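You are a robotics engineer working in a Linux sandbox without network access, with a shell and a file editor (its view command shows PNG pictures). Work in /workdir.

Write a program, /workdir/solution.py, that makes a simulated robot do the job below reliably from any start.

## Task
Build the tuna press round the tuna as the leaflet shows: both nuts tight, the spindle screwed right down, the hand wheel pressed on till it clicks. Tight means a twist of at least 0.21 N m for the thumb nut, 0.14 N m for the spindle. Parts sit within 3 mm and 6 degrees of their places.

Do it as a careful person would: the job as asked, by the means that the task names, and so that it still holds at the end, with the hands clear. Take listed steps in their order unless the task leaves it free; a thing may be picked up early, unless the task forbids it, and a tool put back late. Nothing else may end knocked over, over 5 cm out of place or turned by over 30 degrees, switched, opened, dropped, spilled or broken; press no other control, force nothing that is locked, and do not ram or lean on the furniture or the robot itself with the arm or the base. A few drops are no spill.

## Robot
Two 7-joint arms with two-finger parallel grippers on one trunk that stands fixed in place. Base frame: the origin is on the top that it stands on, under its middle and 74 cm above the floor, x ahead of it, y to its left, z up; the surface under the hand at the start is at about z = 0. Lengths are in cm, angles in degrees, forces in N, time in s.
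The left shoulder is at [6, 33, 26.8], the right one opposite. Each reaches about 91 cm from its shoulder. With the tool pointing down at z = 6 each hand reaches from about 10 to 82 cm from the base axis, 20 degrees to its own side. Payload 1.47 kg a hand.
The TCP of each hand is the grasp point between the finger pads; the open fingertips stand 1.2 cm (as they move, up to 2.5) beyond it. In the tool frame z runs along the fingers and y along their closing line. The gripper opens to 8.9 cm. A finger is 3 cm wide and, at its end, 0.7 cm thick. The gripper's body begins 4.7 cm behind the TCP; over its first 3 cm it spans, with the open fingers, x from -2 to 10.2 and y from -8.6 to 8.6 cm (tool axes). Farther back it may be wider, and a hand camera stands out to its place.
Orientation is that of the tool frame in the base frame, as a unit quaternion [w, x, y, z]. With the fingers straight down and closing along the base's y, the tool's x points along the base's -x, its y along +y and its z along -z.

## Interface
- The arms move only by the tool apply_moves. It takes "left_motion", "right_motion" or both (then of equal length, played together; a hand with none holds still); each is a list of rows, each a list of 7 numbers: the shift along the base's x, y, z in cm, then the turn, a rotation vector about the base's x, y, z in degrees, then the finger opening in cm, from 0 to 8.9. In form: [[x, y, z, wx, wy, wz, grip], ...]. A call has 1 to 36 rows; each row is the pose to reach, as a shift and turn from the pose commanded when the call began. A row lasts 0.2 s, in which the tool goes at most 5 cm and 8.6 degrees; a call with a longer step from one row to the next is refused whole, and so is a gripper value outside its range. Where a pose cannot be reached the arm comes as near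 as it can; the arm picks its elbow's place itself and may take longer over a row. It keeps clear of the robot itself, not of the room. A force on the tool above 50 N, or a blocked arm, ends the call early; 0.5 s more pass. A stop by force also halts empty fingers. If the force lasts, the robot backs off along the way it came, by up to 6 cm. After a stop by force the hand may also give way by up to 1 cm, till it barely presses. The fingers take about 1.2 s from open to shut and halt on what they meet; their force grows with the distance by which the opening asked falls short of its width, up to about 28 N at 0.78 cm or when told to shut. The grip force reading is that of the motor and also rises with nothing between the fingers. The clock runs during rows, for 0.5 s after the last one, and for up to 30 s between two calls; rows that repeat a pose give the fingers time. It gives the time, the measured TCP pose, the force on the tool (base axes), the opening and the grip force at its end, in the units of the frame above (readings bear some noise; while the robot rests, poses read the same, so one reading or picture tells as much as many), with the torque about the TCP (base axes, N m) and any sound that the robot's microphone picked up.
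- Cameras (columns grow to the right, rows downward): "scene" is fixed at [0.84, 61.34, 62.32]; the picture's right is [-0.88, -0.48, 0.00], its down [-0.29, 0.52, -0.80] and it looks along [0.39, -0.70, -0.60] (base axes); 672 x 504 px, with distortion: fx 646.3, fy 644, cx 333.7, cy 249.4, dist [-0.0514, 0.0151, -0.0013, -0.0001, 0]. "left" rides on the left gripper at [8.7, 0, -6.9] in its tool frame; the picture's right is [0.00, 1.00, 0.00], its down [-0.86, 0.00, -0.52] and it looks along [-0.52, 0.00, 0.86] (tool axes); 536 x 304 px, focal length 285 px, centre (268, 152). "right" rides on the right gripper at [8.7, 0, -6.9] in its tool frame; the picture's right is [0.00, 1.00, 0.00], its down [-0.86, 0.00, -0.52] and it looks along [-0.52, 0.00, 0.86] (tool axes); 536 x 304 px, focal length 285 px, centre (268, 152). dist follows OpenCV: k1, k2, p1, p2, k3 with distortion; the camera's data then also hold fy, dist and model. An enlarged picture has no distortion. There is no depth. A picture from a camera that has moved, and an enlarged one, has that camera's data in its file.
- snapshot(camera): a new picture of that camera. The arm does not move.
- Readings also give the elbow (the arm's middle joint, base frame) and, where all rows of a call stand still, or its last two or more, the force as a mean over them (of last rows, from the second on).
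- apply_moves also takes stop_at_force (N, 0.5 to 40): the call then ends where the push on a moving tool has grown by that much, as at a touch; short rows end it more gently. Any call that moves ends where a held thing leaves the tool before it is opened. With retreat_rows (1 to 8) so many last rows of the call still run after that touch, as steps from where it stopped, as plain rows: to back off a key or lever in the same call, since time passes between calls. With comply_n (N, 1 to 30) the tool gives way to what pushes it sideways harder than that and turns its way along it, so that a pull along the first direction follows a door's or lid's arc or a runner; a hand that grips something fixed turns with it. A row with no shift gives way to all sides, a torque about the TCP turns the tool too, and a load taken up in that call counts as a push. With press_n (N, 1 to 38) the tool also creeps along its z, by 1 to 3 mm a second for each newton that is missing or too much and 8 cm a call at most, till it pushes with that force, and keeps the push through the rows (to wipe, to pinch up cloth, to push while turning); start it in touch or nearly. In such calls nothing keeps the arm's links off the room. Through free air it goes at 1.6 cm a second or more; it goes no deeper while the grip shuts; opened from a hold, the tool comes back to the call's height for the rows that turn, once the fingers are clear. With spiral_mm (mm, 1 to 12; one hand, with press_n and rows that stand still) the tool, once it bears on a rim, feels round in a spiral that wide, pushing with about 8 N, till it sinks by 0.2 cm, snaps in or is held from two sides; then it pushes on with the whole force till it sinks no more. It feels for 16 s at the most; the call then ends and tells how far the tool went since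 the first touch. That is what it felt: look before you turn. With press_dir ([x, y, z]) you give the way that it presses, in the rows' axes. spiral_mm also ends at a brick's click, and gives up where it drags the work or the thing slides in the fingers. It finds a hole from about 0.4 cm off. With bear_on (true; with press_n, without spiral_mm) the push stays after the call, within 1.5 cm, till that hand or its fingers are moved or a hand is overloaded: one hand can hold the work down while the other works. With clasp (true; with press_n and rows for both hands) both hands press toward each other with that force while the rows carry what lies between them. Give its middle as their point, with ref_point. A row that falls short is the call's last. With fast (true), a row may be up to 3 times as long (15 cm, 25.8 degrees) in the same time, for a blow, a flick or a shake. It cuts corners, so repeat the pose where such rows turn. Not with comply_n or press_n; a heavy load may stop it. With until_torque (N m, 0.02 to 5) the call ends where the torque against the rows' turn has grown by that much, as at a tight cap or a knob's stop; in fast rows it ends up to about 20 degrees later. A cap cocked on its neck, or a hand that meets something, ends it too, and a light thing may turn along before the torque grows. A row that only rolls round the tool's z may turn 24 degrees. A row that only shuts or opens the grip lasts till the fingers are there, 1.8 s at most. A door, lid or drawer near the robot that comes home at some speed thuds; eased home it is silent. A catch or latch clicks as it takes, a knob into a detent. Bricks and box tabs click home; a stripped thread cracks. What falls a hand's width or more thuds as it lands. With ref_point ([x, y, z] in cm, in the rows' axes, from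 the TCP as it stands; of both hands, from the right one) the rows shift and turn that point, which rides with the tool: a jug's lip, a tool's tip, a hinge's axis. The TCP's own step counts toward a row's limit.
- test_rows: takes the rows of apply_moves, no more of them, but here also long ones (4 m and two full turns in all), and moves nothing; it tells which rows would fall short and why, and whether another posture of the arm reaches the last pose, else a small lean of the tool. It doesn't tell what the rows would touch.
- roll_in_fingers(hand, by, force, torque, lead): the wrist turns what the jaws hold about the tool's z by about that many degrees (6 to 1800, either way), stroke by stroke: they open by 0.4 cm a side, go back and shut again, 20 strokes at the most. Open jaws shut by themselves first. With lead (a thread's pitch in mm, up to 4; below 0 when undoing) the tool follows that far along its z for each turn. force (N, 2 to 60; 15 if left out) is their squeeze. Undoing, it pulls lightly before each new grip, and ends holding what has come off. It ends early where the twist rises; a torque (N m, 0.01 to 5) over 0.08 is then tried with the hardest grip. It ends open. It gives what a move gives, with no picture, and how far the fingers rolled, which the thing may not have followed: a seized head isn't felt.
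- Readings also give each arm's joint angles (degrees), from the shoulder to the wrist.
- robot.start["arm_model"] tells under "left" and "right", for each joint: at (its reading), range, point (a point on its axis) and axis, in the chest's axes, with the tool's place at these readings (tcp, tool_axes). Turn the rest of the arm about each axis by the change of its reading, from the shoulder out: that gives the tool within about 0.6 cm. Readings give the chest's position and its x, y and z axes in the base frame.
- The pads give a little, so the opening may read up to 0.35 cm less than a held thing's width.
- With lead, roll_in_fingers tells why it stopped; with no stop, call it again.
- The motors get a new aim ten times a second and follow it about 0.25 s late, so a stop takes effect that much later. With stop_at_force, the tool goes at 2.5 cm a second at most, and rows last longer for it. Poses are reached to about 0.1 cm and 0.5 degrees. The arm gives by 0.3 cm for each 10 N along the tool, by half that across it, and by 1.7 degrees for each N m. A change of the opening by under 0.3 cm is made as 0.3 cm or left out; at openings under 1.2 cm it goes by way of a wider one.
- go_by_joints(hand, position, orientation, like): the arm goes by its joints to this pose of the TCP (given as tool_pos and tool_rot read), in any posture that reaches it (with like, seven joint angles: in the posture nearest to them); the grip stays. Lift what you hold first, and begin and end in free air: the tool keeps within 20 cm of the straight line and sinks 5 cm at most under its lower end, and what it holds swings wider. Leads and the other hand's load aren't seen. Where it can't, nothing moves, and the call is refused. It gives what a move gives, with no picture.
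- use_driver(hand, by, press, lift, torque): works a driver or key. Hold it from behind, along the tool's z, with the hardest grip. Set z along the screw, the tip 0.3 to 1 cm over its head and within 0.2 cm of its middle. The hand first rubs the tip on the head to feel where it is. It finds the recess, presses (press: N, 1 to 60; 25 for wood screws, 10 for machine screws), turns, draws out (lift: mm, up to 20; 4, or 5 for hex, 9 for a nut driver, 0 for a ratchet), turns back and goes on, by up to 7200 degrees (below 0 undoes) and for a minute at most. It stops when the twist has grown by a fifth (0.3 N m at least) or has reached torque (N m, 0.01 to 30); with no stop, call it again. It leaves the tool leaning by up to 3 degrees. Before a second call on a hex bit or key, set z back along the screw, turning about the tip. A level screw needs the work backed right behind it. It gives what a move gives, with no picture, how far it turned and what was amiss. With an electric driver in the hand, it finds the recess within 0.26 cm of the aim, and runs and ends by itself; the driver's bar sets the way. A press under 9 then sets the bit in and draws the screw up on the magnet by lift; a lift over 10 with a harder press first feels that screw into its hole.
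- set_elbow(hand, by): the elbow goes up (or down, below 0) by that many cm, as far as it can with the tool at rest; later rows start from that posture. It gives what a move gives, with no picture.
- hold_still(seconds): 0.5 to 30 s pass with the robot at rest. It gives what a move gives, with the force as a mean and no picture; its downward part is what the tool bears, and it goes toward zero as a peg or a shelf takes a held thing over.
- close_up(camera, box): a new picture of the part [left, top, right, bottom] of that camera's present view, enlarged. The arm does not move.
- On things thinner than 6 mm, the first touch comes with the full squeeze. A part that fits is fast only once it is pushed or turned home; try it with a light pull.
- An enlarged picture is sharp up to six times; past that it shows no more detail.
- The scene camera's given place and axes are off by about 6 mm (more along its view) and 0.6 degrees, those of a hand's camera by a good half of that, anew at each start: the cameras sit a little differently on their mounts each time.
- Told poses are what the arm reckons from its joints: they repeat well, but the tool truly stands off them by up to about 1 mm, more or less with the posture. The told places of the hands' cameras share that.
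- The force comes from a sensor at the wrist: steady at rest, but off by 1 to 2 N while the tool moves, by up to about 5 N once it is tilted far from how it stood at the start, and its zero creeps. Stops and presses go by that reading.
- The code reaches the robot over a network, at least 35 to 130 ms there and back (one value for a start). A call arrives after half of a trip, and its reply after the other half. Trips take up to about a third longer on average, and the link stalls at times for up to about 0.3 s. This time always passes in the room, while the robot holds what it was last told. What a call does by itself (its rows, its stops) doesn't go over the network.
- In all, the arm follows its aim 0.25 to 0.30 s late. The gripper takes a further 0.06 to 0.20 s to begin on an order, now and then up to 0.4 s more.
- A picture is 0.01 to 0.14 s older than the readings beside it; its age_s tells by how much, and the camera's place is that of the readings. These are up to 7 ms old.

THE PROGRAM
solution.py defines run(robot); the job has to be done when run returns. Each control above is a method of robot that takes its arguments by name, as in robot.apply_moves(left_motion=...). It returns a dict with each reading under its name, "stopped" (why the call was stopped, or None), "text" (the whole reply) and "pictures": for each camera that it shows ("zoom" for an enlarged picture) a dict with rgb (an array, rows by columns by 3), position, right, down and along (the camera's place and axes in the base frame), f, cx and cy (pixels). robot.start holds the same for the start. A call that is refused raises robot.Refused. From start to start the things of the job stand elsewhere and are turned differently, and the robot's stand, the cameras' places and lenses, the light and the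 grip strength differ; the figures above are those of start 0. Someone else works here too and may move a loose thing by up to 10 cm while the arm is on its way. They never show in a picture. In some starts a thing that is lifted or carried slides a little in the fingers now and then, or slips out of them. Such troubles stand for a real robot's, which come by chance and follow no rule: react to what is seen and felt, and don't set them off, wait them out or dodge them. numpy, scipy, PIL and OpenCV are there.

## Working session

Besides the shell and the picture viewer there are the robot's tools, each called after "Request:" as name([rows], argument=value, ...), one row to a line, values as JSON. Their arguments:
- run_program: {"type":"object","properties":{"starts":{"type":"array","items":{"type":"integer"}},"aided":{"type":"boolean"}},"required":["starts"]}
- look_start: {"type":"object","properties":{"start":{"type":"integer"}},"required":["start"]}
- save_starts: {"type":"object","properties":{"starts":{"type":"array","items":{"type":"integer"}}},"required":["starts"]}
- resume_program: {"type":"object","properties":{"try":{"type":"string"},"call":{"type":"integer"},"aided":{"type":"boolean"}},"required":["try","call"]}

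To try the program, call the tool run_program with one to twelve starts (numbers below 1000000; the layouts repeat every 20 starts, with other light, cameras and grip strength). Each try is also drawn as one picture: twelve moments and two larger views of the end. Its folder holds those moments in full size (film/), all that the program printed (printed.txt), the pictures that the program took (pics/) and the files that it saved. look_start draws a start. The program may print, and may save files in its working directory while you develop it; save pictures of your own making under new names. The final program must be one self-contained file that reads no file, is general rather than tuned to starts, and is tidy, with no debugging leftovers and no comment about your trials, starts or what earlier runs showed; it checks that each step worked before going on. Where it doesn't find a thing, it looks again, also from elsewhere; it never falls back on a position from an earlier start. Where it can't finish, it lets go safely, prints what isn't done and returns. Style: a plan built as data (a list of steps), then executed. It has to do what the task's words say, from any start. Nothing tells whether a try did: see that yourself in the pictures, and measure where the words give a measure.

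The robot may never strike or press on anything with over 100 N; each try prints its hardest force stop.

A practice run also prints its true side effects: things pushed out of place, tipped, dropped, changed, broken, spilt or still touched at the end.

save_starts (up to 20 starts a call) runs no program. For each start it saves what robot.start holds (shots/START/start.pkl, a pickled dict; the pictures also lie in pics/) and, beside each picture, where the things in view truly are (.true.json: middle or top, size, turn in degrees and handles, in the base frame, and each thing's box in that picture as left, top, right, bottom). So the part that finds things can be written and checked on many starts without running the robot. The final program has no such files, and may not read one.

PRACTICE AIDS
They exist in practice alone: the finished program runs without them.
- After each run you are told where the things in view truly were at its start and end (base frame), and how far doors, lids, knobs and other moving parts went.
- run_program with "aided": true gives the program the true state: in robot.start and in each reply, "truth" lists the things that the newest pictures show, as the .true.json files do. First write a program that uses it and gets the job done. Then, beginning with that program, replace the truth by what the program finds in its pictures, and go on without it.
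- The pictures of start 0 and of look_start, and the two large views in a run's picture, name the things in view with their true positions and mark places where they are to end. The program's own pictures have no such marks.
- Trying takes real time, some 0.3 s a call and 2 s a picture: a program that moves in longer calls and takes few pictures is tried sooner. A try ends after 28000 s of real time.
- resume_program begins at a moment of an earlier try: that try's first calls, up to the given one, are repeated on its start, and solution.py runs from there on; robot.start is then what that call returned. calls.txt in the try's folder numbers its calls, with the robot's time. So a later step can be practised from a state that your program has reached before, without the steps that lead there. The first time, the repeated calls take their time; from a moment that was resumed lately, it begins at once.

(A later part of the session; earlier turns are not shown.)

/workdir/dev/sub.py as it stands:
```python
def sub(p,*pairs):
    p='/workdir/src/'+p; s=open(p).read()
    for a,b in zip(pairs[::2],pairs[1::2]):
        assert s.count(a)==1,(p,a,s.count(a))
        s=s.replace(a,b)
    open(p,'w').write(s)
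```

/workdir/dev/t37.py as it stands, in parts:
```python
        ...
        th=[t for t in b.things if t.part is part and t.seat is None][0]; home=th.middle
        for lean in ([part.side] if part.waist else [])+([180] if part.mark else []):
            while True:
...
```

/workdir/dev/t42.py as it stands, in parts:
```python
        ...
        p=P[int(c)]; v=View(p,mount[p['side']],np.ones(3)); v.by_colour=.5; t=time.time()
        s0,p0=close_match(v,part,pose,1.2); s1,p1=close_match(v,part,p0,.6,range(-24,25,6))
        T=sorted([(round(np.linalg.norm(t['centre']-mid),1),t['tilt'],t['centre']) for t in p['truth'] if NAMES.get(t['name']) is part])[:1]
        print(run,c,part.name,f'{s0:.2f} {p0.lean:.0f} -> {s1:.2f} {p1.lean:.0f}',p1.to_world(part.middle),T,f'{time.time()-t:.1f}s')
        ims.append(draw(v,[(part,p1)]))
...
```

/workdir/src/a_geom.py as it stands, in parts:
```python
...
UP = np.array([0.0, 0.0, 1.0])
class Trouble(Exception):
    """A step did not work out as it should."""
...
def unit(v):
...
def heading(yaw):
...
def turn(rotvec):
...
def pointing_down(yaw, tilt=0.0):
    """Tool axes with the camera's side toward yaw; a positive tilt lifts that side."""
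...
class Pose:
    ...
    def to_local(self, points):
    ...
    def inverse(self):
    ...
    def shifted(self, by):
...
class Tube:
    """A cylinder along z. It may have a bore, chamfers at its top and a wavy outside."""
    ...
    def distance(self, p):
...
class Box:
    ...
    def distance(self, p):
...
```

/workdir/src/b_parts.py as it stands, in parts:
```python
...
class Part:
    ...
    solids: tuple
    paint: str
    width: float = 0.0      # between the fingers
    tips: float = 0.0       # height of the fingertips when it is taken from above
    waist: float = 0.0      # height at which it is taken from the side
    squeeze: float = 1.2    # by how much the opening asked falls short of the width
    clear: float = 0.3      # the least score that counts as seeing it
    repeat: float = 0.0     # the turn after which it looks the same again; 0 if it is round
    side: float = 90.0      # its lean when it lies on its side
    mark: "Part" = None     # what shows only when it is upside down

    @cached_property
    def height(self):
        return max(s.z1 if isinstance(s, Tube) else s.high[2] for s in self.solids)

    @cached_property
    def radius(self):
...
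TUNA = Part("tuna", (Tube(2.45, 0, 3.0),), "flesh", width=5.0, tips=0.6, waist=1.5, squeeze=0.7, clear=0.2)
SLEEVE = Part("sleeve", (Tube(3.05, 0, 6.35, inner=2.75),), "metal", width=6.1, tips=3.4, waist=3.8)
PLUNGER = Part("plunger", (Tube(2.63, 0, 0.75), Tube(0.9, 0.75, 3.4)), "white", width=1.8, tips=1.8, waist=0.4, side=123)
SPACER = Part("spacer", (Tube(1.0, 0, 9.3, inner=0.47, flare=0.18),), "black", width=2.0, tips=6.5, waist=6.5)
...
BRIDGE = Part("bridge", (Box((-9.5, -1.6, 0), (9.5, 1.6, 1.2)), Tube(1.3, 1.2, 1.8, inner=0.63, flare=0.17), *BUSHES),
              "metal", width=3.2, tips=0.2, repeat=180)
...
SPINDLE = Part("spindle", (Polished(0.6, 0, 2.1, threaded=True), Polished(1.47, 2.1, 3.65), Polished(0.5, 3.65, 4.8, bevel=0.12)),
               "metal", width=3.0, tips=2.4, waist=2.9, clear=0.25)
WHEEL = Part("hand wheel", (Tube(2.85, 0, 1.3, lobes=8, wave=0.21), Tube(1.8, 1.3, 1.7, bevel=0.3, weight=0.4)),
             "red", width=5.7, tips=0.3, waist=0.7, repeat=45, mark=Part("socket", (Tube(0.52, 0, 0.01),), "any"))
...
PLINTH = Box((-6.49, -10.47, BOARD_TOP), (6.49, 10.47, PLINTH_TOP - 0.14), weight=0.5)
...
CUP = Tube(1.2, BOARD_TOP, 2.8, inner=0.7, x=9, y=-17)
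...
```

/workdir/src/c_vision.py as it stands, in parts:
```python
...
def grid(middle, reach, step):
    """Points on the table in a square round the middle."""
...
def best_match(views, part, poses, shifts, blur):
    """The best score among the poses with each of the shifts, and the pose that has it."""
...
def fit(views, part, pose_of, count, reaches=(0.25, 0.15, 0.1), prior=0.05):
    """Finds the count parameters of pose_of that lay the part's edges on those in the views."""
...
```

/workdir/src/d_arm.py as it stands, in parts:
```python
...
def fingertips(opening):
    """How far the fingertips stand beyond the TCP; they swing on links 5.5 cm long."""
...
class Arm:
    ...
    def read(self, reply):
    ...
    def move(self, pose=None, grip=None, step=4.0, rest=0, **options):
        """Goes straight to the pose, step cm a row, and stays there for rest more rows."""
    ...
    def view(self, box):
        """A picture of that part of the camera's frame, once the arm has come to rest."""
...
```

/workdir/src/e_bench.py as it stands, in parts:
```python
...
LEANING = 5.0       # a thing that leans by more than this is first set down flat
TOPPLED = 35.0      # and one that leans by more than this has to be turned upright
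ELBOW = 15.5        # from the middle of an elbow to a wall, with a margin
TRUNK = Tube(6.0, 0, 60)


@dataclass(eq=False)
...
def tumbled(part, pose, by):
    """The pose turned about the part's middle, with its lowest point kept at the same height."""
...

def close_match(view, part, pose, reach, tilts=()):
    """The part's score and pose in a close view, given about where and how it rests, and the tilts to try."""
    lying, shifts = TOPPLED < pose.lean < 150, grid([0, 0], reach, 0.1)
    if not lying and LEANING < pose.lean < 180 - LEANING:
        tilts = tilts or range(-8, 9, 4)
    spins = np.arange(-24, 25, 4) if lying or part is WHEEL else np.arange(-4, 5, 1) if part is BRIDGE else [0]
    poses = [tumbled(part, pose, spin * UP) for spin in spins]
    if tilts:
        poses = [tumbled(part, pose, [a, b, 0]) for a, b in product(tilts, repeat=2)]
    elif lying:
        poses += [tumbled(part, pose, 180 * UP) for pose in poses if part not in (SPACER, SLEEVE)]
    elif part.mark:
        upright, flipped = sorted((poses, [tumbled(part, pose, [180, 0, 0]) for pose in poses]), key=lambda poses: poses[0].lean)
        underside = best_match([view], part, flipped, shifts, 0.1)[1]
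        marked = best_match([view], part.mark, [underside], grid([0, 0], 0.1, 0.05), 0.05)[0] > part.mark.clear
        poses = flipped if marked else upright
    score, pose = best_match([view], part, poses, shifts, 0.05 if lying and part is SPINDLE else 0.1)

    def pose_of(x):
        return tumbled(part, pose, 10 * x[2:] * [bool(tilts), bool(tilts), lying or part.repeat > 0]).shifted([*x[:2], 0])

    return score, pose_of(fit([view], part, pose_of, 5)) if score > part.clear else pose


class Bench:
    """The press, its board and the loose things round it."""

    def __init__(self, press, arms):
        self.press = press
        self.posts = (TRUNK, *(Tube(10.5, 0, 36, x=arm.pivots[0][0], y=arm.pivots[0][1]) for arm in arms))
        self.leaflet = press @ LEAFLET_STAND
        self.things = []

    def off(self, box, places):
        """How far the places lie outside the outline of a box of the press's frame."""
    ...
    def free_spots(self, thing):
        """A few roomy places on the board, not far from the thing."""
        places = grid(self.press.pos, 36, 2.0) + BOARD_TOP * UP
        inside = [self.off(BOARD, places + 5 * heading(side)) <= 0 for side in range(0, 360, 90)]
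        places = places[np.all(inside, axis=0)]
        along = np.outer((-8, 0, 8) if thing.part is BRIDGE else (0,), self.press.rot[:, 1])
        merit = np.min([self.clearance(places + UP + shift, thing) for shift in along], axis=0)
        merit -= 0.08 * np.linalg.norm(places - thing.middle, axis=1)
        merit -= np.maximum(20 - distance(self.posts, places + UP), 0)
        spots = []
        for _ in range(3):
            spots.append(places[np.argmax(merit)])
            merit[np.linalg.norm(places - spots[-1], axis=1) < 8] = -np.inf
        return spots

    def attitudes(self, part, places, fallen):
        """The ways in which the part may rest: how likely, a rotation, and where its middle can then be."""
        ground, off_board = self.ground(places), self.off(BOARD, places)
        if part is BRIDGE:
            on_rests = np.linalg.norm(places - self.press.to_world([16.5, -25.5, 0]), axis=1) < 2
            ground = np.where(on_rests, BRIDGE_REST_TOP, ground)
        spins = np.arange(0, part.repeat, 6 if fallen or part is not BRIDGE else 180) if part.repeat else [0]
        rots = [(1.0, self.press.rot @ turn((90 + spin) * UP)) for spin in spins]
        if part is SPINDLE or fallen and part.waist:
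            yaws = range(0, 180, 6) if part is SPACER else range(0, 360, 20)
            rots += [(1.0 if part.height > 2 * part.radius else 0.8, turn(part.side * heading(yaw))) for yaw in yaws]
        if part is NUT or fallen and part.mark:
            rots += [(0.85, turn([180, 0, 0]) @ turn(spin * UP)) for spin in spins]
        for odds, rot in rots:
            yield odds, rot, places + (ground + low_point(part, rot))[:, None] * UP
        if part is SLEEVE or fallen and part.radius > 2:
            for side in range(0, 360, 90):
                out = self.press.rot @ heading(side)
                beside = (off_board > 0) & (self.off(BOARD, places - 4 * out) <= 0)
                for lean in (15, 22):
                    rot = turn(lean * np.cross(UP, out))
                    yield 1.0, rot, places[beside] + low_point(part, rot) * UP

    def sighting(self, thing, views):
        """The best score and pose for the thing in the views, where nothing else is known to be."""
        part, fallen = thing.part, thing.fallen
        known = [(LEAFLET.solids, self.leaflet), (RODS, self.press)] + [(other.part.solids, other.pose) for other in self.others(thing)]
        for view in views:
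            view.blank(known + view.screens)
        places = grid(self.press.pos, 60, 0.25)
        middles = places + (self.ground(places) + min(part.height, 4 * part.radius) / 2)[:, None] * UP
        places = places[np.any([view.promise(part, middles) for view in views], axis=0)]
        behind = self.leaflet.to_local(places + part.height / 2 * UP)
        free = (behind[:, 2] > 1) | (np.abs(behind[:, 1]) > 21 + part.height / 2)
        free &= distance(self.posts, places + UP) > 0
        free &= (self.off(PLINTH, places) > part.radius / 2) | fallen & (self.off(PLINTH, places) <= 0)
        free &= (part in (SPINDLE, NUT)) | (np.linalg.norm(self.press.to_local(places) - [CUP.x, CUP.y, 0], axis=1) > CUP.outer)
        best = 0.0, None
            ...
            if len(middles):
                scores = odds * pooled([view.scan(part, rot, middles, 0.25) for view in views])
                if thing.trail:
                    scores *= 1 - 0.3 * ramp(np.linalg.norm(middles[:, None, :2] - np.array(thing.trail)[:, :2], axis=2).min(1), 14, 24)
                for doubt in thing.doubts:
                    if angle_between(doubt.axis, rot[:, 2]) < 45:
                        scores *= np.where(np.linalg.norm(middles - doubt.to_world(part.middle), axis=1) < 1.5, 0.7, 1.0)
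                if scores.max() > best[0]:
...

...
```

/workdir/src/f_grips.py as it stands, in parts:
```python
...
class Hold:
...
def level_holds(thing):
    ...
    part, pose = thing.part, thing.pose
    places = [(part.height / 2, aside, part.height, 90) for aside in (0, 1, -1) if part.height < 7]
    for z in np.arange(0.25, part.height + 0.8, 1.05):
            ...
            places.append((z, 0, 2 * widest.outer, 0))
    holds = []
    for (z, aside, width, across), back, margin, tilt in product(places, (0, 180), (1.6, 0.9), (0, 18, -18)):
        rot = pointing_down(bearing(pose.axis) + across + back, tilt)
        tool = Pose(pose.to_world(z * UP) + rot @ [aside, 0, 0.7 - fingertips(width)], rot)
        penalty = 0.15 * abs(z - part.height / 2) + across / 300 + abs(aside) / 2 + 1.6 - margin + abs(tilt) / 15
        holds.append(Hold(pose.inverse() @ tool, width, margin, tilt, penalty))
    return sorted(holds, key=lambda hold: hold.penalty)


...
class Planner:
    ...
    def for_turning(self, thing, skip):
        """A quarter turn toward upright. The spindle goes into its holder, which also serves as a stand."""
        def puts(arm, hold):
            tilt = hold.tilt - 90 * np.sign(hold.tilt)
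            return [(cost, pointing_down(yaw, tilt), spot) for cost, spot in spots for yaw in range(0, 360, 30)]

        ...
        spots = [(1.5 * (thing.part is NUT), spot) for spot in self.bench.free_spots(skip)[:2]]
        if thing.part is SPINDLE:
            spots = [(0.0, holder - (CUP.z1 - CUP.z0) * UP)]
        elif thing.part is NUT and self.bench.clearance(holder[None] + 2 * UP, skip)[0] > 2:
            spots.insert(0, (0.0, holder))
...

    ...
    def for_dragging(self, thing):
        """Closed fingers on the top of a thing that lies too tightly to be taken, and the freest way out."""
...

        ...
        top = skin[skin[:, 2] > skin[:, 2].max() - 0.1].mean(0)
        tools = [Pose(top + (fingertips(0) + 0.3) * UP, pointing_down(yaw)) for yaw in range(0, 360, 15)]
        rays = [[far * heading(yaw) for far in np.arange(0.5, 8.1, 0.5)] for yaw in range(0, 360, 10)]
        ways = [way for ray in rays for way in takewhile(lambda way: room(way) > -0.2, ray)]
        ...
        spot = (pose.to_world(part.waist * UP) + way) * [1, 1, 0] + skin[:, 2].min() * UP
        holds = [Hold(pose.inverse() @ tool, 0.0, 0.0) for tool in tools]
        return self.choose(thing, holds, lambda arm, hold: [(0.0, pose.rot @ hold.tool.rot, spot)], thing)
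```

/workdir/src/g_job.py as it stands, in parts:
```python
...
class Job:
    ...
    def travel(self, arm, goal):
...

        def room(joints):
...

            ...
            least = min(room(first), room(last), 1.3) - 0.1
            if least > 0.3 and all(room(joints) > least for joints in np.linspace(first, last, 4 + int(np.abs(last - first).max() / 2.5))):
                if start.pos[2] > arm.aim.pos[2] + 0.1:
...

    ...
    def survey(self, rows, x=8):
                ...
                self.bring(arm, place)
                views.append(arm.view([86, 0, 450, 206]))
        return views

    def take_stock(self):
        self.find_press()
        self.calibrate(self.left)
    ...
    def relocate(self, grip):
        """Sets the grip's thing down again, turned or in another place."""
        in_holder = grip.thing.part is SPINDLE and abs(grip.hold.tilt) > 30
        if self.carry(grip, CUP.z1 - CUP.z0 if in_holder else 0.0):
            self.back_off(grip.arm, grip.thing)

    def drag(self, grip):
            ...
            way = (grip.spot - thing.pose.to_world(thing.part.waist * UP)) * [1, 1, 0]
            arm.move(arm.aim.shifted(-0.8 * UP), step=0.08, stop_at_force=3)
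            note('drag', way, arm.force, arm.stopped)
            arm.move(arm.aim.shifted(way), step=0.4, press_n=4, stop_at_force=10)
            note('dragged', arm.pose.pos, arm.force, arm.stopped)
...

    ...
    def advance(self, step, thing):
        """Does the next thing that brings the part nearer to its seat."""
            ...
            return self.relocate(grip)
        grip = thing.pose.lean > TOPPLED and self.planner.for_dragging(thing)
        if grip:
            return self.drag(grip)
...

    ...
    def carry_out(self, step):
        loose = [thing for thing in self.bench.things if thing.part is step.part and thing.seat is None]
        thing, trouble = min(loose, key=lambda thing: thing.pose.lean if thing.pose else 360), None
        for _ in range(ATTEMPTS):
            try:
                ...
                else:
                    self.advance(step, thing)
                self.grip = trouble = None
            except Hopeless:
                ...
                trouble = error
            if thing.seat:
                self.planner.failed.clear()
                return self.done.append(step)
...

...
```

View /tmp/m.png

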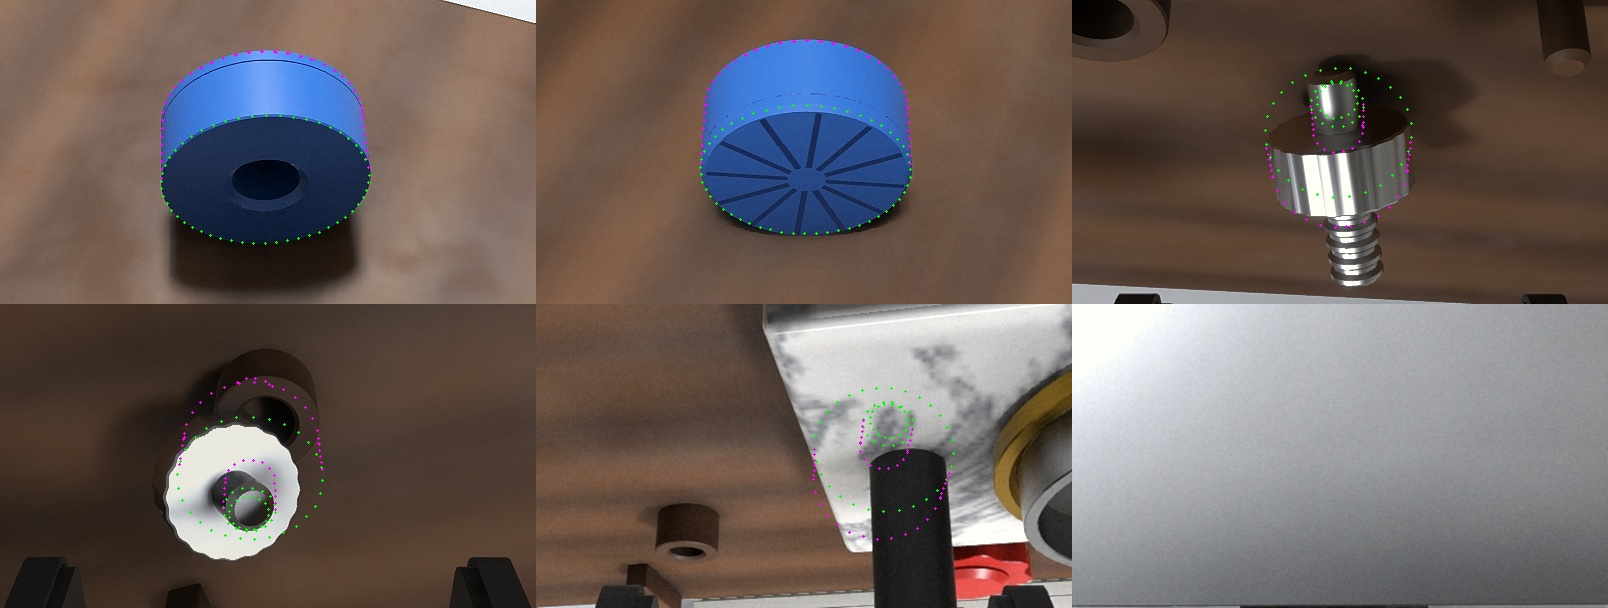

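```bash
cd /workdir/dev && cat > e1.py <<'E'
from sub import sub
def cut(f,a,b,new=''):
    p='/workdir/src/'+f; s=open(p).read(); i=s.index(a); j=s.index(b,i) if b else len(s); open(p,'w').write(s[:i]+new+s[j:])
sub('b_parts.py','    side: float = 90.0      # its lean when it lies on its side','    sides: tuple = (90,)    # the leans at which it can lie',
 'waist=0.4, side=123)','waist=0.4, sides=(123,))','waist=2.9, clear=0.25)','waist=2.9, clear=0.25, sides=(90, 132))')
cut('e_bench.py','def close_match','class Bench:','''def close_match(view, part, pose, reach, tilts=()):
    """The part's score and pose in a close view, given about where and how it rests, and the tilts to try."""
    def best(pose, lean):
        pose = tumbled(part, pose, (lean - pose.lean) * unit(np.cross(UP, pose.axis + [1e-6, 0, 0])))
        turns = [[a, b, 0] for a, b in product(tilts, repeat=2)] if tilts else np.outer(spins, UP)
        blur = 0.05 if lying and part is SPINDLE else 0.1
        return best_match([view], part, [tumbled(part, pose, by) for by in turns], grid([0, 0], reach, 0.1), blur)

    def pose_of(x):
        return tumbled(part, pose, 10 * x[2:] * [bool(tilts), bool(tilts), lying or part.repeat > 0]).shifted([*x[:2], 0])

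    lying = TOPPLED < pose.lean < 150
    spins = range(-24, 25, 4) if lying or part is WHEEL else range(-4, 5) if part is BRIDGE else [0]
    if not lying and LEANING < pose.lean < 180 - LEANING:
        tilts = tilts or range(-8, 9, 4)
    found = [best(pose, lean) for lean in (part.sides if lying else [pose.lean])]
    if lying and part not in (SPACER, SLEEVE, TUNA):
        found += [best(tumbled(part, pose, 180 * UP), lean) for lean in part.sides]
    elif part.mark and not tilts:
        found += [best(pose, 180 - pose.lean)]
    facing = pose.axis @ unit(view.camera.pos - pose.pos)
    if part.mark and not tilts and abs(facing) > 0.3:
        head_on, foot_on = found if facing > 0 else found[::-1]
        marked = best_match([view], part.mark, [foot_on[1]], grid([0, 0], 0.1, 0.05), 0.05)[0] > part.mark.clear
        found = [foot_on if marked else head_on]
    score, pose = max(found, key=lambda match: match[0] * (1.1 if match is found[0] else 1.0))
    return score, pose_of(fit([view], part, pose_of, 5)) if score > part.clear else pose


''')
sub('e_bench.py',
'''        self.posts = (TRUNK, *(Tube(10.5, 0, 36, x=arm.pivots[0][0], y=arm.pivots[0][1]) for arm in arms))
''','''        self.posts = (TRUNK, *(replace(tube, x=arm.pivots[0][0], y=arm.pivots[0][1]) for arm in arms for tube in ARM_BASE))
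''',
'TRUNK = Tube(6.0, 0, 60)\n','TRUNK = Tube(6.0, 0, 60)\nARM_BASE = (Tube(6.8, 0, 18), Tube(10.5, 18, 36))\n',
'np.maximum(20 - distance(self.posts, places + UP), 0)','np.maximum(24 - distance(self.posts[1:], places + UP), 0)',
'''            rots += [(1.0 if part.height > 2 * part.radius else 0.8, turn(part.side * heading(yaw))) for yaw in yaws]
''','''            odds, leans = 1.0 if part.height > 2 * part.radius else 0.8, part.sides[:None if fallen else 1]
            rots += [(odds, turn(lean * heading(yaw))) for lean, yaw in product(leans, yaws)]
''',
'''                if thing.trail:
''','''                scores *= np.where(self.off(PLINTH, middles) > 0, 1.0, 0.55)
                if thing.trail:
''',
'axis=1) < 1.5, 0.7, 1.0)','axis=1) < 2.5, 0.65, 1.0)')
sub('f_grips.py',
'''        """A quarter turn toward upright. The spindle goes into its holder, which also serves as a stand."""
        def puts(arm, hold):
            tilt = hold.tilt - 90 * np.sign(hold.tilt)
''','''        """A turn toward upright. The spindle is laid level and then put into its holder, which is a stand for nuts too."""
        def puts(arm, hold):
            tilt = hold.tilt - by * np.sign(hold.tilt)
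''',
'''        if thing.part is SPINDLE:
            spots = [(0.0, holder - (CUP.z1 - CUP.z0) * UP)]
''','''        by = thing.pose.lean - 90 if thing.part is SPINDLE and thing.pose.lean > 110 else 90
        if thing.part is SPINDLE and by == 90:
            spots = [(0.0, holder - (CUP.z1 - CUP.z0) * UP)]
''',
'for aside in (0, 1, -1) if part.height < 7]','for aside in (0, 1, -1) if part.height < 7 and abs(pose.lean - 90) < 35]',
'''        tools = [Pose(top + (fingertips(0) + 0.3) * UP, pointing_down(yaw)) for yaw in range(0, 360, 15)]
''','',
'''        holds = [Hold(pose.inverse() @ tool, 0.0, 0.0) for tool in tools]
''','''        holds = []
        for tilt, yaw in product((0, 20, -20, 35), range(0, 360, 15)):
            rot = pointing_down(yaw, tilt)
            tool = Pose(top + (0.3 + abs(tilt) / 40) * UP - fingertips(0) * rot[:, 2], rot)
            holds.append(Hold(pose.inverse() @ tool, 0.0, 0.0, tilt, abs(tilt) / 20))
''')
sub('g_job.py',
'''            if least > 0.3 and all(room(joints) > least for''','''            roomy = least > 0.3 or floor == 35 and room(last) > 0.4
            if roomy and all(room(joints) > least for''',
'''                views.append(arm.view([86, 0, 450, 206]))
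        return views
''','''                views.append(arm.view([86, 0, 450, 206]))
        if not views:
            raise Trouble("the hands find no way to look over the bench")
        return views
''',
'''        in_holder = grip.thing.part is SPINDLE and abs(grip.hold.tilt) > 30
''','''        in_holder = CUP.distance(self.bench.press.to_local(grip.spot + UP)) < CUP.outer
''',
'arm.move(arm.aim.shifted(-0.8 * UP), step=0.08, stop_at_force=3)','arm.move(arm.aim.shifted(-1.5 * UP), step=0.08, stop_at_force=3)',
'step=0.4, press_n=4, stop_at_force=10)','step=0.4, press_n=4, press_dir=[0, 0, -1], stop_at_force=10)',
'''        grip = thing.pose.lean > TOPPLED and self.planner.for_dragging(thing)
''','''        steady = thing.pose.lean > TOPPLED or thing.part.height < 2 * thing.part.radius
        grip = steady and self.planner.for_dragging(thing)
''',
'''        loose = [thing for thing in self.bench.things if thing.part is step.part and thing.seat is None]
        thing, trouble = min(loose, key=lambda thing: thing.pose.lean if thing.pose else 360), None
''','''        loose = [thing for thing in self.bench.things if thing.part is step.part and thing.seat is None]
        trouble = None
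''',
'''                    self.advance(step, thing)
''','''                    self.advance(step, min(loose, key=lambda thing: (thing.fallen, thing.pose.lean) if thing.pose else (False, -1)))
''',
'''            if thing.seat:
''','''            if any(thing.seat for thing in loose):
''')
sub('g_job.py','''        in_holder = CUP.distance(self.bench.press.to_local(grip.spot + UP)) < CUP.outer
''','''        in_holder = grip.thing.part is SPINDLE and CUP.distance(self.bench.press.to_local(grip.spot)) < CUP.outer
''')
E
python3 e1.py; sed -i 's/\[part.side\] if/list(part.sides) if/' t37.py
sed -i 's/s1,p1=close_match(v,part,p0,.6,range(-24,25,6))/s1,p1=s0,p0/; s/{p1.lean:.0f}/{p1.lean:.0f} dir {bearing(p1.axis):.0f} (was {m[5]})/' t42.py
python3 t42.py 025_start66:197,203 025_start74:869 022_start62:582,589,641,612,662 022_start64:522,684,496,607,733,753 | cut -c1-170
```

```text
025_start66 197 drain block 0.83 90 -> 0.83 90 dir 113 (was 112.51) [30.67 27.    3.83] [(np.float64(0.1), 90, [30.7, 27.0, 3.9])] 0.1s
025_start66 203 drain block 0.69 90 -> 0.69 90 dir 113 (was -67.64) [30.63 27.1   3.83] [(np.float64(0.1), 90, [30.7, 27.0, 3.9])] 0.2s
025_start74 869 spindle 0.57 132 -> 0.57 132 dir 20 (was 11.03) [ 30.47 -19.86   3.18] [(np.float64(0.5), 132, [30.5, -19.9, 3.1])] 0.7s
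022_start62 582 hand wheel 0.53 90 -> 0.53 90 dir 92 (was -88.85) [45.4  -2.74  4.05] [(np.float64(0.4), 90, [45.5, -2.8, 4.0])] 0.2s
022_start62 589 hand wheel 0.63 90 -> 0.63 90 dir 88 (was -91.84) [45.48 -2.78  4.05] [(np.float64(0.4), 90, [45.5, -2.8, 4.0])] 0.2s
022_start62 641 hand wheel 0.58 90 -> 0.58 90 dir 93 (was 90.09) [44.83 -2.74  4.05] [(np.float64(0.1), 90, [44.9, -2.8, 4.0])] 0.2s
022_start62 612 hand wheel 0.74 180 -> 0.74 180 dir 82 (was 90.47) [44.84 -2.93  2.05] [(np.float64(0.1), 180, [44.9, -2.9, 2.1])] 0.2s
022_start62 662 hand wheel 0.67 0 -> 0.67 0 dir 0 (was -127.08) [44.99 10.96  2.05] [(np.float64(0.1), 0, [45.1, 11.0, 2.1])] 0.2s
022_start64 522 thumb nut 0.40 90 -> 0.40 90 dir -122 (was -120.09) [ 35.12 -14.82   4.26] [(np.float64(0.4), 72, [35.3, -14.5, 4.1])] 0.2s
022_start64 684 thumb nut 0.44 90 -> 0.44 90 dir 2 (was 3.25) [  7.51 -13.93   1.46] [(np.float64(0.1), 90, [7.6, -13.9, 1.5])] 0.2s
022_start64 496 thumb nut 0.56 180 -> 0.56 180 dir -90 (was -90.00) [ 19.07 -25.06   1.95] [(np.float64(0.1), 180, [19.2, -25.1, 2.0])] 0.1s
022_start64 607 thumb nut 0.71 0 -> 0.71 0 dir 0 (was 89.81) [ 17.16 -17.8    1.95] [(np.float64(0.1), 0, [17.3, -17.8, 2.0])] 0.1s
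022_start64 733 spindle 0.47 90 -> 0.47 90 dir 55 (was 55.07) [ 26.11 -15.23   2.67] [(np.float64(0.2), 90, [26.3, -15.1, 2.7])] 0.8s
022_start64 753 spindle 0.44 90 -> 0.44 90 dir 49 (was 49.05) [39.62 15.64  2.67] [(np.float64(0.1), 90, [39.7, 15.6, 2.7])] 0.8s
```

```bash
cd /workdir; ls; wc -l src/*.py; cat dev/build.sh; ls dev | head -80; ls -d runs/* 2>/dev/null | tail -5
```

```text
__pycache__
dev
pics
runs
shots
solution.py
src
start0
  219 src/a_geom.py
   74 src/b_parts.py
  234 src/c_vision.py
  191 src/d_arm.py
  206 src/e_bench.py
  193 src/f_grips.py
  542 src/g_job.py
 1659 total
#!/bin/bash
# build.sh [extra dev files...]
cd /workdir; cat src/*.py "$@" > solution.py; python3 -m py_compile solution.py
base.py
bear.pkl
build.sh
cache.py
dropper.py
e1.py
e10.py
e2.py
e3.py
e4.py
e5.py
e6.py
e7.py
e8.py
e9.py
g_job_old.txt
lg.py
lib.py
logger.py
lying.pkl
mont.py
mounts.pkl
mv.py
prof.py
replayer.py
rp.py
solution_021.txt
sub.py
survey.pkl
t1.py
t10.py
t11.py
t12.py
t13.py
t14.py
t15.py
t16.py
t17.py
t18.py
t19.py
t2.py
t20.py
t21.py
t22.py
t23.py
t24.py
t25.py
t26.py
t27.py
t28.py
t29.py
t3.py
t30.py
t31.py
t32.py
t33.py
t34.py
t35.py
t36.py
t37.py
t4.py
t40.py
t41.py
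t42.py
t5.py
t6.py
t6p.py
t7.py
t8.py
t9.py
v0.py
runs/025_start73
runs/025_start74
runs/025_start75
runs/025_start77
runs/025_start78
```

```bash
cd /workdir; cat src/a_geom.py src/b_parts.py
```

```text
"""Builds the tuna press round the tuna, in the order of the leaflet.

Lengths are in cm, angles in degrees, forces in N. Parts are found in the pictures of the hand
cameras by matching the outlines of simple solid models; the same models keep the hands clear.
"""
from contextlib import suppress
from dataclasses import dataclass, field, replace
from functools import cached_property, lru_cache
from itertools import product, takewhile

import cv2
import numpy as np
from scipy.optimize import least_squares
from scipy.spatial.transform import Rotation

UP = np.array([0.0, 0.0, 1.0])


class Trouble(Exception):
    """A step did not work out as it should."""


class Hopeless(Trouble):
    """Trying again would not help."""


# ---------------------------------------------------------------------------- geometry

def unit(v):
    v = np.asarray(v, float)
    return v / np.maximum(np.linalg.norm(v, axis=-1, keepdims=True), 1e-9)


def heading(yaw):
    return np.array([np.cos(np.radians(yaw)), np.sin(np.radians(yaw)), 0.0])


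def bearing(v):
    return np.degrees(np.arctan2(v[1], v[0]))


def wrap(angle):
    return (angle + 180.0) % 360.0 - 180.0


def turn(rotvec):
    return Rotation.from_rotvec(np.asarray(rotvec, float), degrees=True).as_matrix()


def rotvec(matrix):
    return Rotation.from_matrix(matrix).as_rotvec(degrees=True)


def angle_between(a, b):
    return np.degrees(np.arccos(np.clip(unit(a) @ unit(b), -1.0, 1.0)))


def swing(a, b):
    """The smallest rotation that takes direction a to direction b."""
    return turn(unit(np.cross(a, b)) * angle_between(a, b))


def pointing_down(yaw, tilt=0.0):
    """Tool axes with the camera's side toward yaw; a positive tilt lifts that side."""
    x = heading(yaw)
    return np.column_stack([x, np.cross(-UP, x), -UP]) @ turn([0.0, tilt, 0.0])


@dataclass(frozen=True)
class Pose:
    pos: np.ndarray
    rot: np.ndarray = field(default_factory=lambda: np.eye(3))

    def to_world(self, points):
        return np.asarray(points, float) @ self.rot.T + self.pos

    def to_local(self, points):
        return (np.asarray(points, float) - self.pos) @ self.rot

    def __matmul__(self, other):
        return Pose(self.to_world(other.pos), self.rot @ other.rot)

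    def inverse(self):
        return Pose(-self.pos @ self.rot, self.rot.T)

    def shifted(self, by):
        return Pose(self.pos + by, self.rot)

    @property
    def axis(self):
        return self.rot[:, 2]

    @property
    def yaw(self):
        return bearing(self.rot[:, 0])

    @property
    def lean(self):
        return angle_between(self.axis, UP)


def at(x, y, z, yaw=0.0):
    return Pose(np.array([x, y, z], float), turn(yaw * UP))


@dataclass(frozen=True)
class Tube:
    """A cylinder along z. It may have a bore, chamfers at its top and a wavy outside."""
    outer: float
    z0: float
    z1: float
    inner: float = 0.0
    bevel: float = 0.0
    flare: float = 0.0
    x: float = 0.0
    y: float = 0.0
    lobes: int = 0
    wave: float = 0.0
    weight: float = 1.0

    def distance(self, p):
        r, z = np.hypot(p[..., 0] - self.x, p[..., 1] - self.y), p[..., 2]
        across = r - self.outer + 2 * self.wave + np.maximum(z - self.z1 + self.bevel, 0) * (self.bevel > 0) * (z < self.z1)
        if self.inner:
            across = np.maximum(across, self.inner - r + np.clip(z - self.z1 + self.flare, 0, self.flare))
        along = np.maximum(self.z0 - z, z - self.z1)
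        outside = np.hypot(np.maximum(across, 0), np.maximum(along, 0))
        return outside + np.minimum(np.maximum(across, along), 0)

    def rim(self, radius, z, wave=0.0):
        a = np.linspace(0, 2 * np.pi, int(np.clip(20 * radius, 16, 72)), endpoint=False)
        out = np.column_stack([np.cos(a), np.sin(a), 0 * a])
        r = radius - wave + wave * np.cos(self.lobes * a)
        slope = -wave * self.lobes * np.sin(self.lobes * a)
        tangent = unit(r[:, None] * np.column_stack([-out[:, 1], out[:, 0], 0 * a]) + slope[:, None] * out)
        return r[:, None] * out + [self.x, self.y, z], tangent

    def edges(self, eye):
        """Points, tangents and weight of each edge that may show from eye."""
        rims = {(self.outer, self.z0, self.wave), (self.outer, self.z1 - self.bevel, self.wave),
                (self.outer - self.bevel, self.z1, self.wave)}
        if self.inner:
            rims |= {(self.inner, self.z0, 0), (self.inner, self.z1 - self.flare, 0), (self.inner + self.flare, self.z1, 0)}
        middle = (self.z0 + self.z1) / 2
        for radius, z, wave in sorted(rims):
            near = (z > self.z0) == (eye[2] > middle)
            yield *self.rim(radius, z, wave), self.weight * (1.0 if near else 0.3)
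        toward = eye[:2] - [self.x, self.y]
        if np.hypot(*toward) > 1.5 * self.outer and not self.lobes:
            z = spread(self.z0, self.z1, max(0.25, (self.z1 - self.z0) / 20))
            for side in (-1, 1):
                a = bearing(toward) + side * np.degrees(np.arccos(self.outer / np.hypot(*toward)))
                foot = self.outer * heading(a) + [self.x, self.y, 0]
                yield foot + z[:, None] * UP, np.tile(UP, (len(z), 1)), self.weight * 0.5

    def skin(self, step):
        """Points on the surface, about step apart."""
        rings = [(r, z) for z in (self.z0, self.z1) for r in spread(self.inner, self.outer - self.wave, step)]
        rings += [(self.outer - self.wave, z) for z in spread(self.z0, self.z1, step)]
        angles = [np.linspace(0, 2 * np.pi, int(6 + 6 * r / step), endpoint=False) for r, _ in rings]
        return np.vstack([np.column_stack([self.x + r * np.cos(a), self.y + r * np.sin(a), z + 0 * a])
                          for (r, z), a in zip(rings, angles)])


@dataclass(frozen=True)
class Polished(Tube):
    """A shiny cylinder. It shows by its stripes: flutes and reflections along it, or a thread round it."""
    threaded: bool = False

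    def stripes(self, eye):
        angles = np.radians(bearing(eye) + spread(-50, 50, 17 / self.outer))
        z, a = np.stack(np.meshgrid(spread(self.z0 + 0.15, self.z1 - 0.15, 0.3), angles)).reshape(2, -1)
        out = np.column_stack([np.cos(a), np.sin(a), 0 * a])
        yield self.outer * out + z[:, None] * UP, np.cross(UP, out) if self.threaded else UP + 0 * out, 0.7 + 0.7 * self.threaded


@dataclass(frozen=True)
class Box:
    low: tuple
    high: tuple
    weight: float = 1.0

    def distance(self, p):
        x, y, z = (np.maximum(self.low[k] - p[..., k], p[..., k] - self.high[k]) for k in range(3))
        outside = np.sqrt(np.maximum(x, 0) ** 2 + np.maximum(y, 0) ** 2 + np.maximum(z, 0) ** 2)
        return outside + np.minimum(np.maximum(np.maximum(x, y), z), 0)

    def edges(self, eye):
        (x0, y0, z0), (x1, y1, z1) = self.low, self.high
        for z in (z0, z1):
            near = (2 * z - z0 - z1) * (2 * eye[2] - z0 - z1) > 0
            corners = np.array([[x0, y0, z], [x1, y0, z], [x1, y1, z], [x0, y1, z]])
            for a, b in zip(corners, np.roll(corners, 1, axis=0)):
                s = spread(0, 1, 0.6 / np.linalg.norm(b - a))[:, None]
                yield a + s * (b - a), unit(b - a) + 0 * s, self.weight * (1.0 if near else 0.3)

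    def skin(self, step):
        faces = []
        for k in range(3):
            ticks = [spread(a, b, step) for a, b in zip(self.low, self.high)]
            ticks[k] = [self.low[k], self.high[k]]
            faces.append(np.stack(np.meshgrid(*ticks), -1).reshape(-1, 3))
        return np.vstack(faces)


def spread(a, b, step):
    """The middles of equal pieces of a..b that are about step long."""
    n = max(1, round((b - a) / step))
    return a + (b - a) * (np.arange(n) + 0.5) / n


def distance(solids, points):
    return np.min([solid.distance(points) for solid in solids], axis=0)


def in_sight(solids, points, eye, reach):
    """Which of the points the solids do not hide from eye, within reach of them."""
    rays = points[:, None] + np.arange(0.1, reach, 0.2)[:, None] * unit(eye - points)[:, None]
    return distance(solids, rays).min(1) > -0.015


# ---------------------------------------------------------------------------- the parts

@dataclass(frozen=True)
class Part:
    """A kind of part. Its frame has its origin under its foot and z along its axis."""
    name: str
    solids: tuple
    paint: str
    width: float = 0.0      # between the fingers
    tips: float = 0.0       # height of the fingertips when it is taken from above
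    waist: float = 0.0      # height at which it is taken from the side
    squeeze: float = 1.2    # by how much the opening asked falls short of the width
    clear: float = 0.3      # the least score that counts as seeing it
    repeat: float = 0.0     # the turn after which it looks the same again; 0 if it is round
    sides: tuple = (90,)    # the leans at which it can lie
    mark: "Part" = None     # what shows only when it is upside down

    @cached_property
    def height(self):
        return max(s.z1 if isinstance(s, Tube) else s.high[2] for s in self.solids)

    @cached_property
    def radius(self):
        return max(s.outer if isinstance(s, Tube) else s.high[1] for s in self.solids)

    @cached_property
    def middle(self):
        return self.height / 2 * UP

    @cached_property
    def skin(self):
        return np.vstack([s.skin(np.clip(self.radius / 3, 0.3, 1.2)) for s in self.solids])

    @cached_property
    def span(self):
        return np.linalg.norm(np.ptp(self.skin, axis=0))


DISH = Part("drip dish", (Tube(5.15, 0.3, 1.78, inner=4.9), Tube(4.9, 0, 0.4, weight=0.2), Tube(0.78, 0.4, 2.0, bevel=0.1)),
            "metal", width=1.6, tips=0.7)
BLOCK = Part("drain block", (Tube(2.63, 0, 2.1, bevel=0.15),), "blue", width=5.3, tips=0.7, waist=1.05,
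             mark=Part("socket", (Tube(1.06, 0, 0.01), Tube(0.86, 0.2, 0.21)), "any"))
TUNA = Part("tuna", (Tube(2.45, 0, 3.0),), "flesh", width=5.0, tips=0.6, waist=1.5, squeeze=0.7, clear=0.2)
SLEEVE = Part("sleeve", (Tube(3.05, 0, 6.35, inner=2.75),), "metal", width=6.1, tips=3.4, waist=3.8)
PLUNGER = Part("plunger", (Tube(2.63, 0, 0.75), Tube(0.9, 0.75, 3.4)), "white", width=1.8, tips=1.8, waist=0.4, sides=(123,))
SPACER = Part("spacer", (Tube(1.0, 0, 9.3, inner=0.47, flare=0.18),), "black", width=2.0, tips=6.5, waist=6.5)
BUSHES = tuple(Tube(0.85, 1.2, 1.22, inner=0.45, x=x, weight=2) for x in (-8, 8))
BRIDGE = Part("bridge", (Box((-9.5, -1.6, 0), (9.5, 1.6, 1.2)), Tube(1.3, 1.2, 1.8, inner=0.63, flare=0.17), *BUSHES),
              "metal", width=3.2, tips=0.2, repeat=180)
BOSS = Part("boss", (Tube(0.9, 0, 0.5, inner=0.6),), "any", clear=0.34)
NUT = Part("thumb nut", (Tube(1.46, 0.5, 1.5, inner=0.45), *BOSS.solids), "brass", width=3.0, tips=0.5, waist=1.0, mark=BOSS)
SPINDLE = Part("spindle", (Polished(0.6, 0, 2.1, threaded=True), Polished(1.47, 2.1, 3.65), Polished(0.5, 3.65, 4.8, bevel=0.12)),
               "metal", width=3.0, tips=2.4, waist=2.9, clear=0.25, sides=(90, 132))
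WHEEL = Part("hand wheel", (Tube(2.85, 0, 1.3, lobes=8, wave=0.21), Tube(1.8, 1.3, 1.7, bevel=0.3, weight=0.4)),
             "red", width=5.7, tips=0.3, waist=0.7, repeat=45, mark=Part("socket", (Tube(0.52, 0, 0.01),), "any"))

# The fixed things, in the frame of the press: its origin is on the table under the middle of the
# ring, x points away from the robot and the rods stand on y.
BOARD_TOP, PLINTH_TOP, ROD_TOP, ROD_OFFSET = 1.2, 4.2, 15.8, 8.0
TABLE = Box((-100, -100, -5), (100, 100, 0))
BOARD = Box((-10, -40, 0), (20, 40, BOARD_TOP))
PLINTH = Box((-6.49, -10.47, BOARD_TOP), (6.49, 10.47, PLINTH_TOP - 0.14), weight=0.5)
RING = Part("brass ring", (Tube(5.88, 0, 0.55, inner=5.32, flare=0.2),), "brass")
RODS = tuple(Tube(0.39, PLINTH_TOP, ROD_TOP, bevel=0.09, y=y, weight=0.5) for y in (-ROD_OFFSET, ROD_OFFSET))
PRESS = Part("press", (replace(RING.solids[0], z0=PLINTH_TOP, z1=PLINTH_TOP + RING.height), PLINTH, *RODS), "metal")
CUP = Tube(1.2, BOARD_TOP, 2.8, inner=0.7, x=9, y=-17)
PINS = tuple(Tube(0.35, BOARD_TOP, 2.4, x=9, y=y) for y in (-25, -31))
BRIDGE_REST_TOP = 2.4
BRIDGE_RESTS = tuple(Box((14, y - 0.6, BOARD_TOP), (19, y + 0.6, BRIDGE_REST_TOP)) for y in (-30, -21))
WALLS = (Box((-100, -70, 0), (100, -60, 150)), Box((42, -100, 0), (50, 100, 150)))
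LEAFLET = Part("leaflet", (Box((0, -21, -0.4), (29.7, 21, 0)),), "any")
LEAFLET_STAND = Pose(np.array([22.4, 0.0, 0.3]), turn([0, -63, 0]))
```

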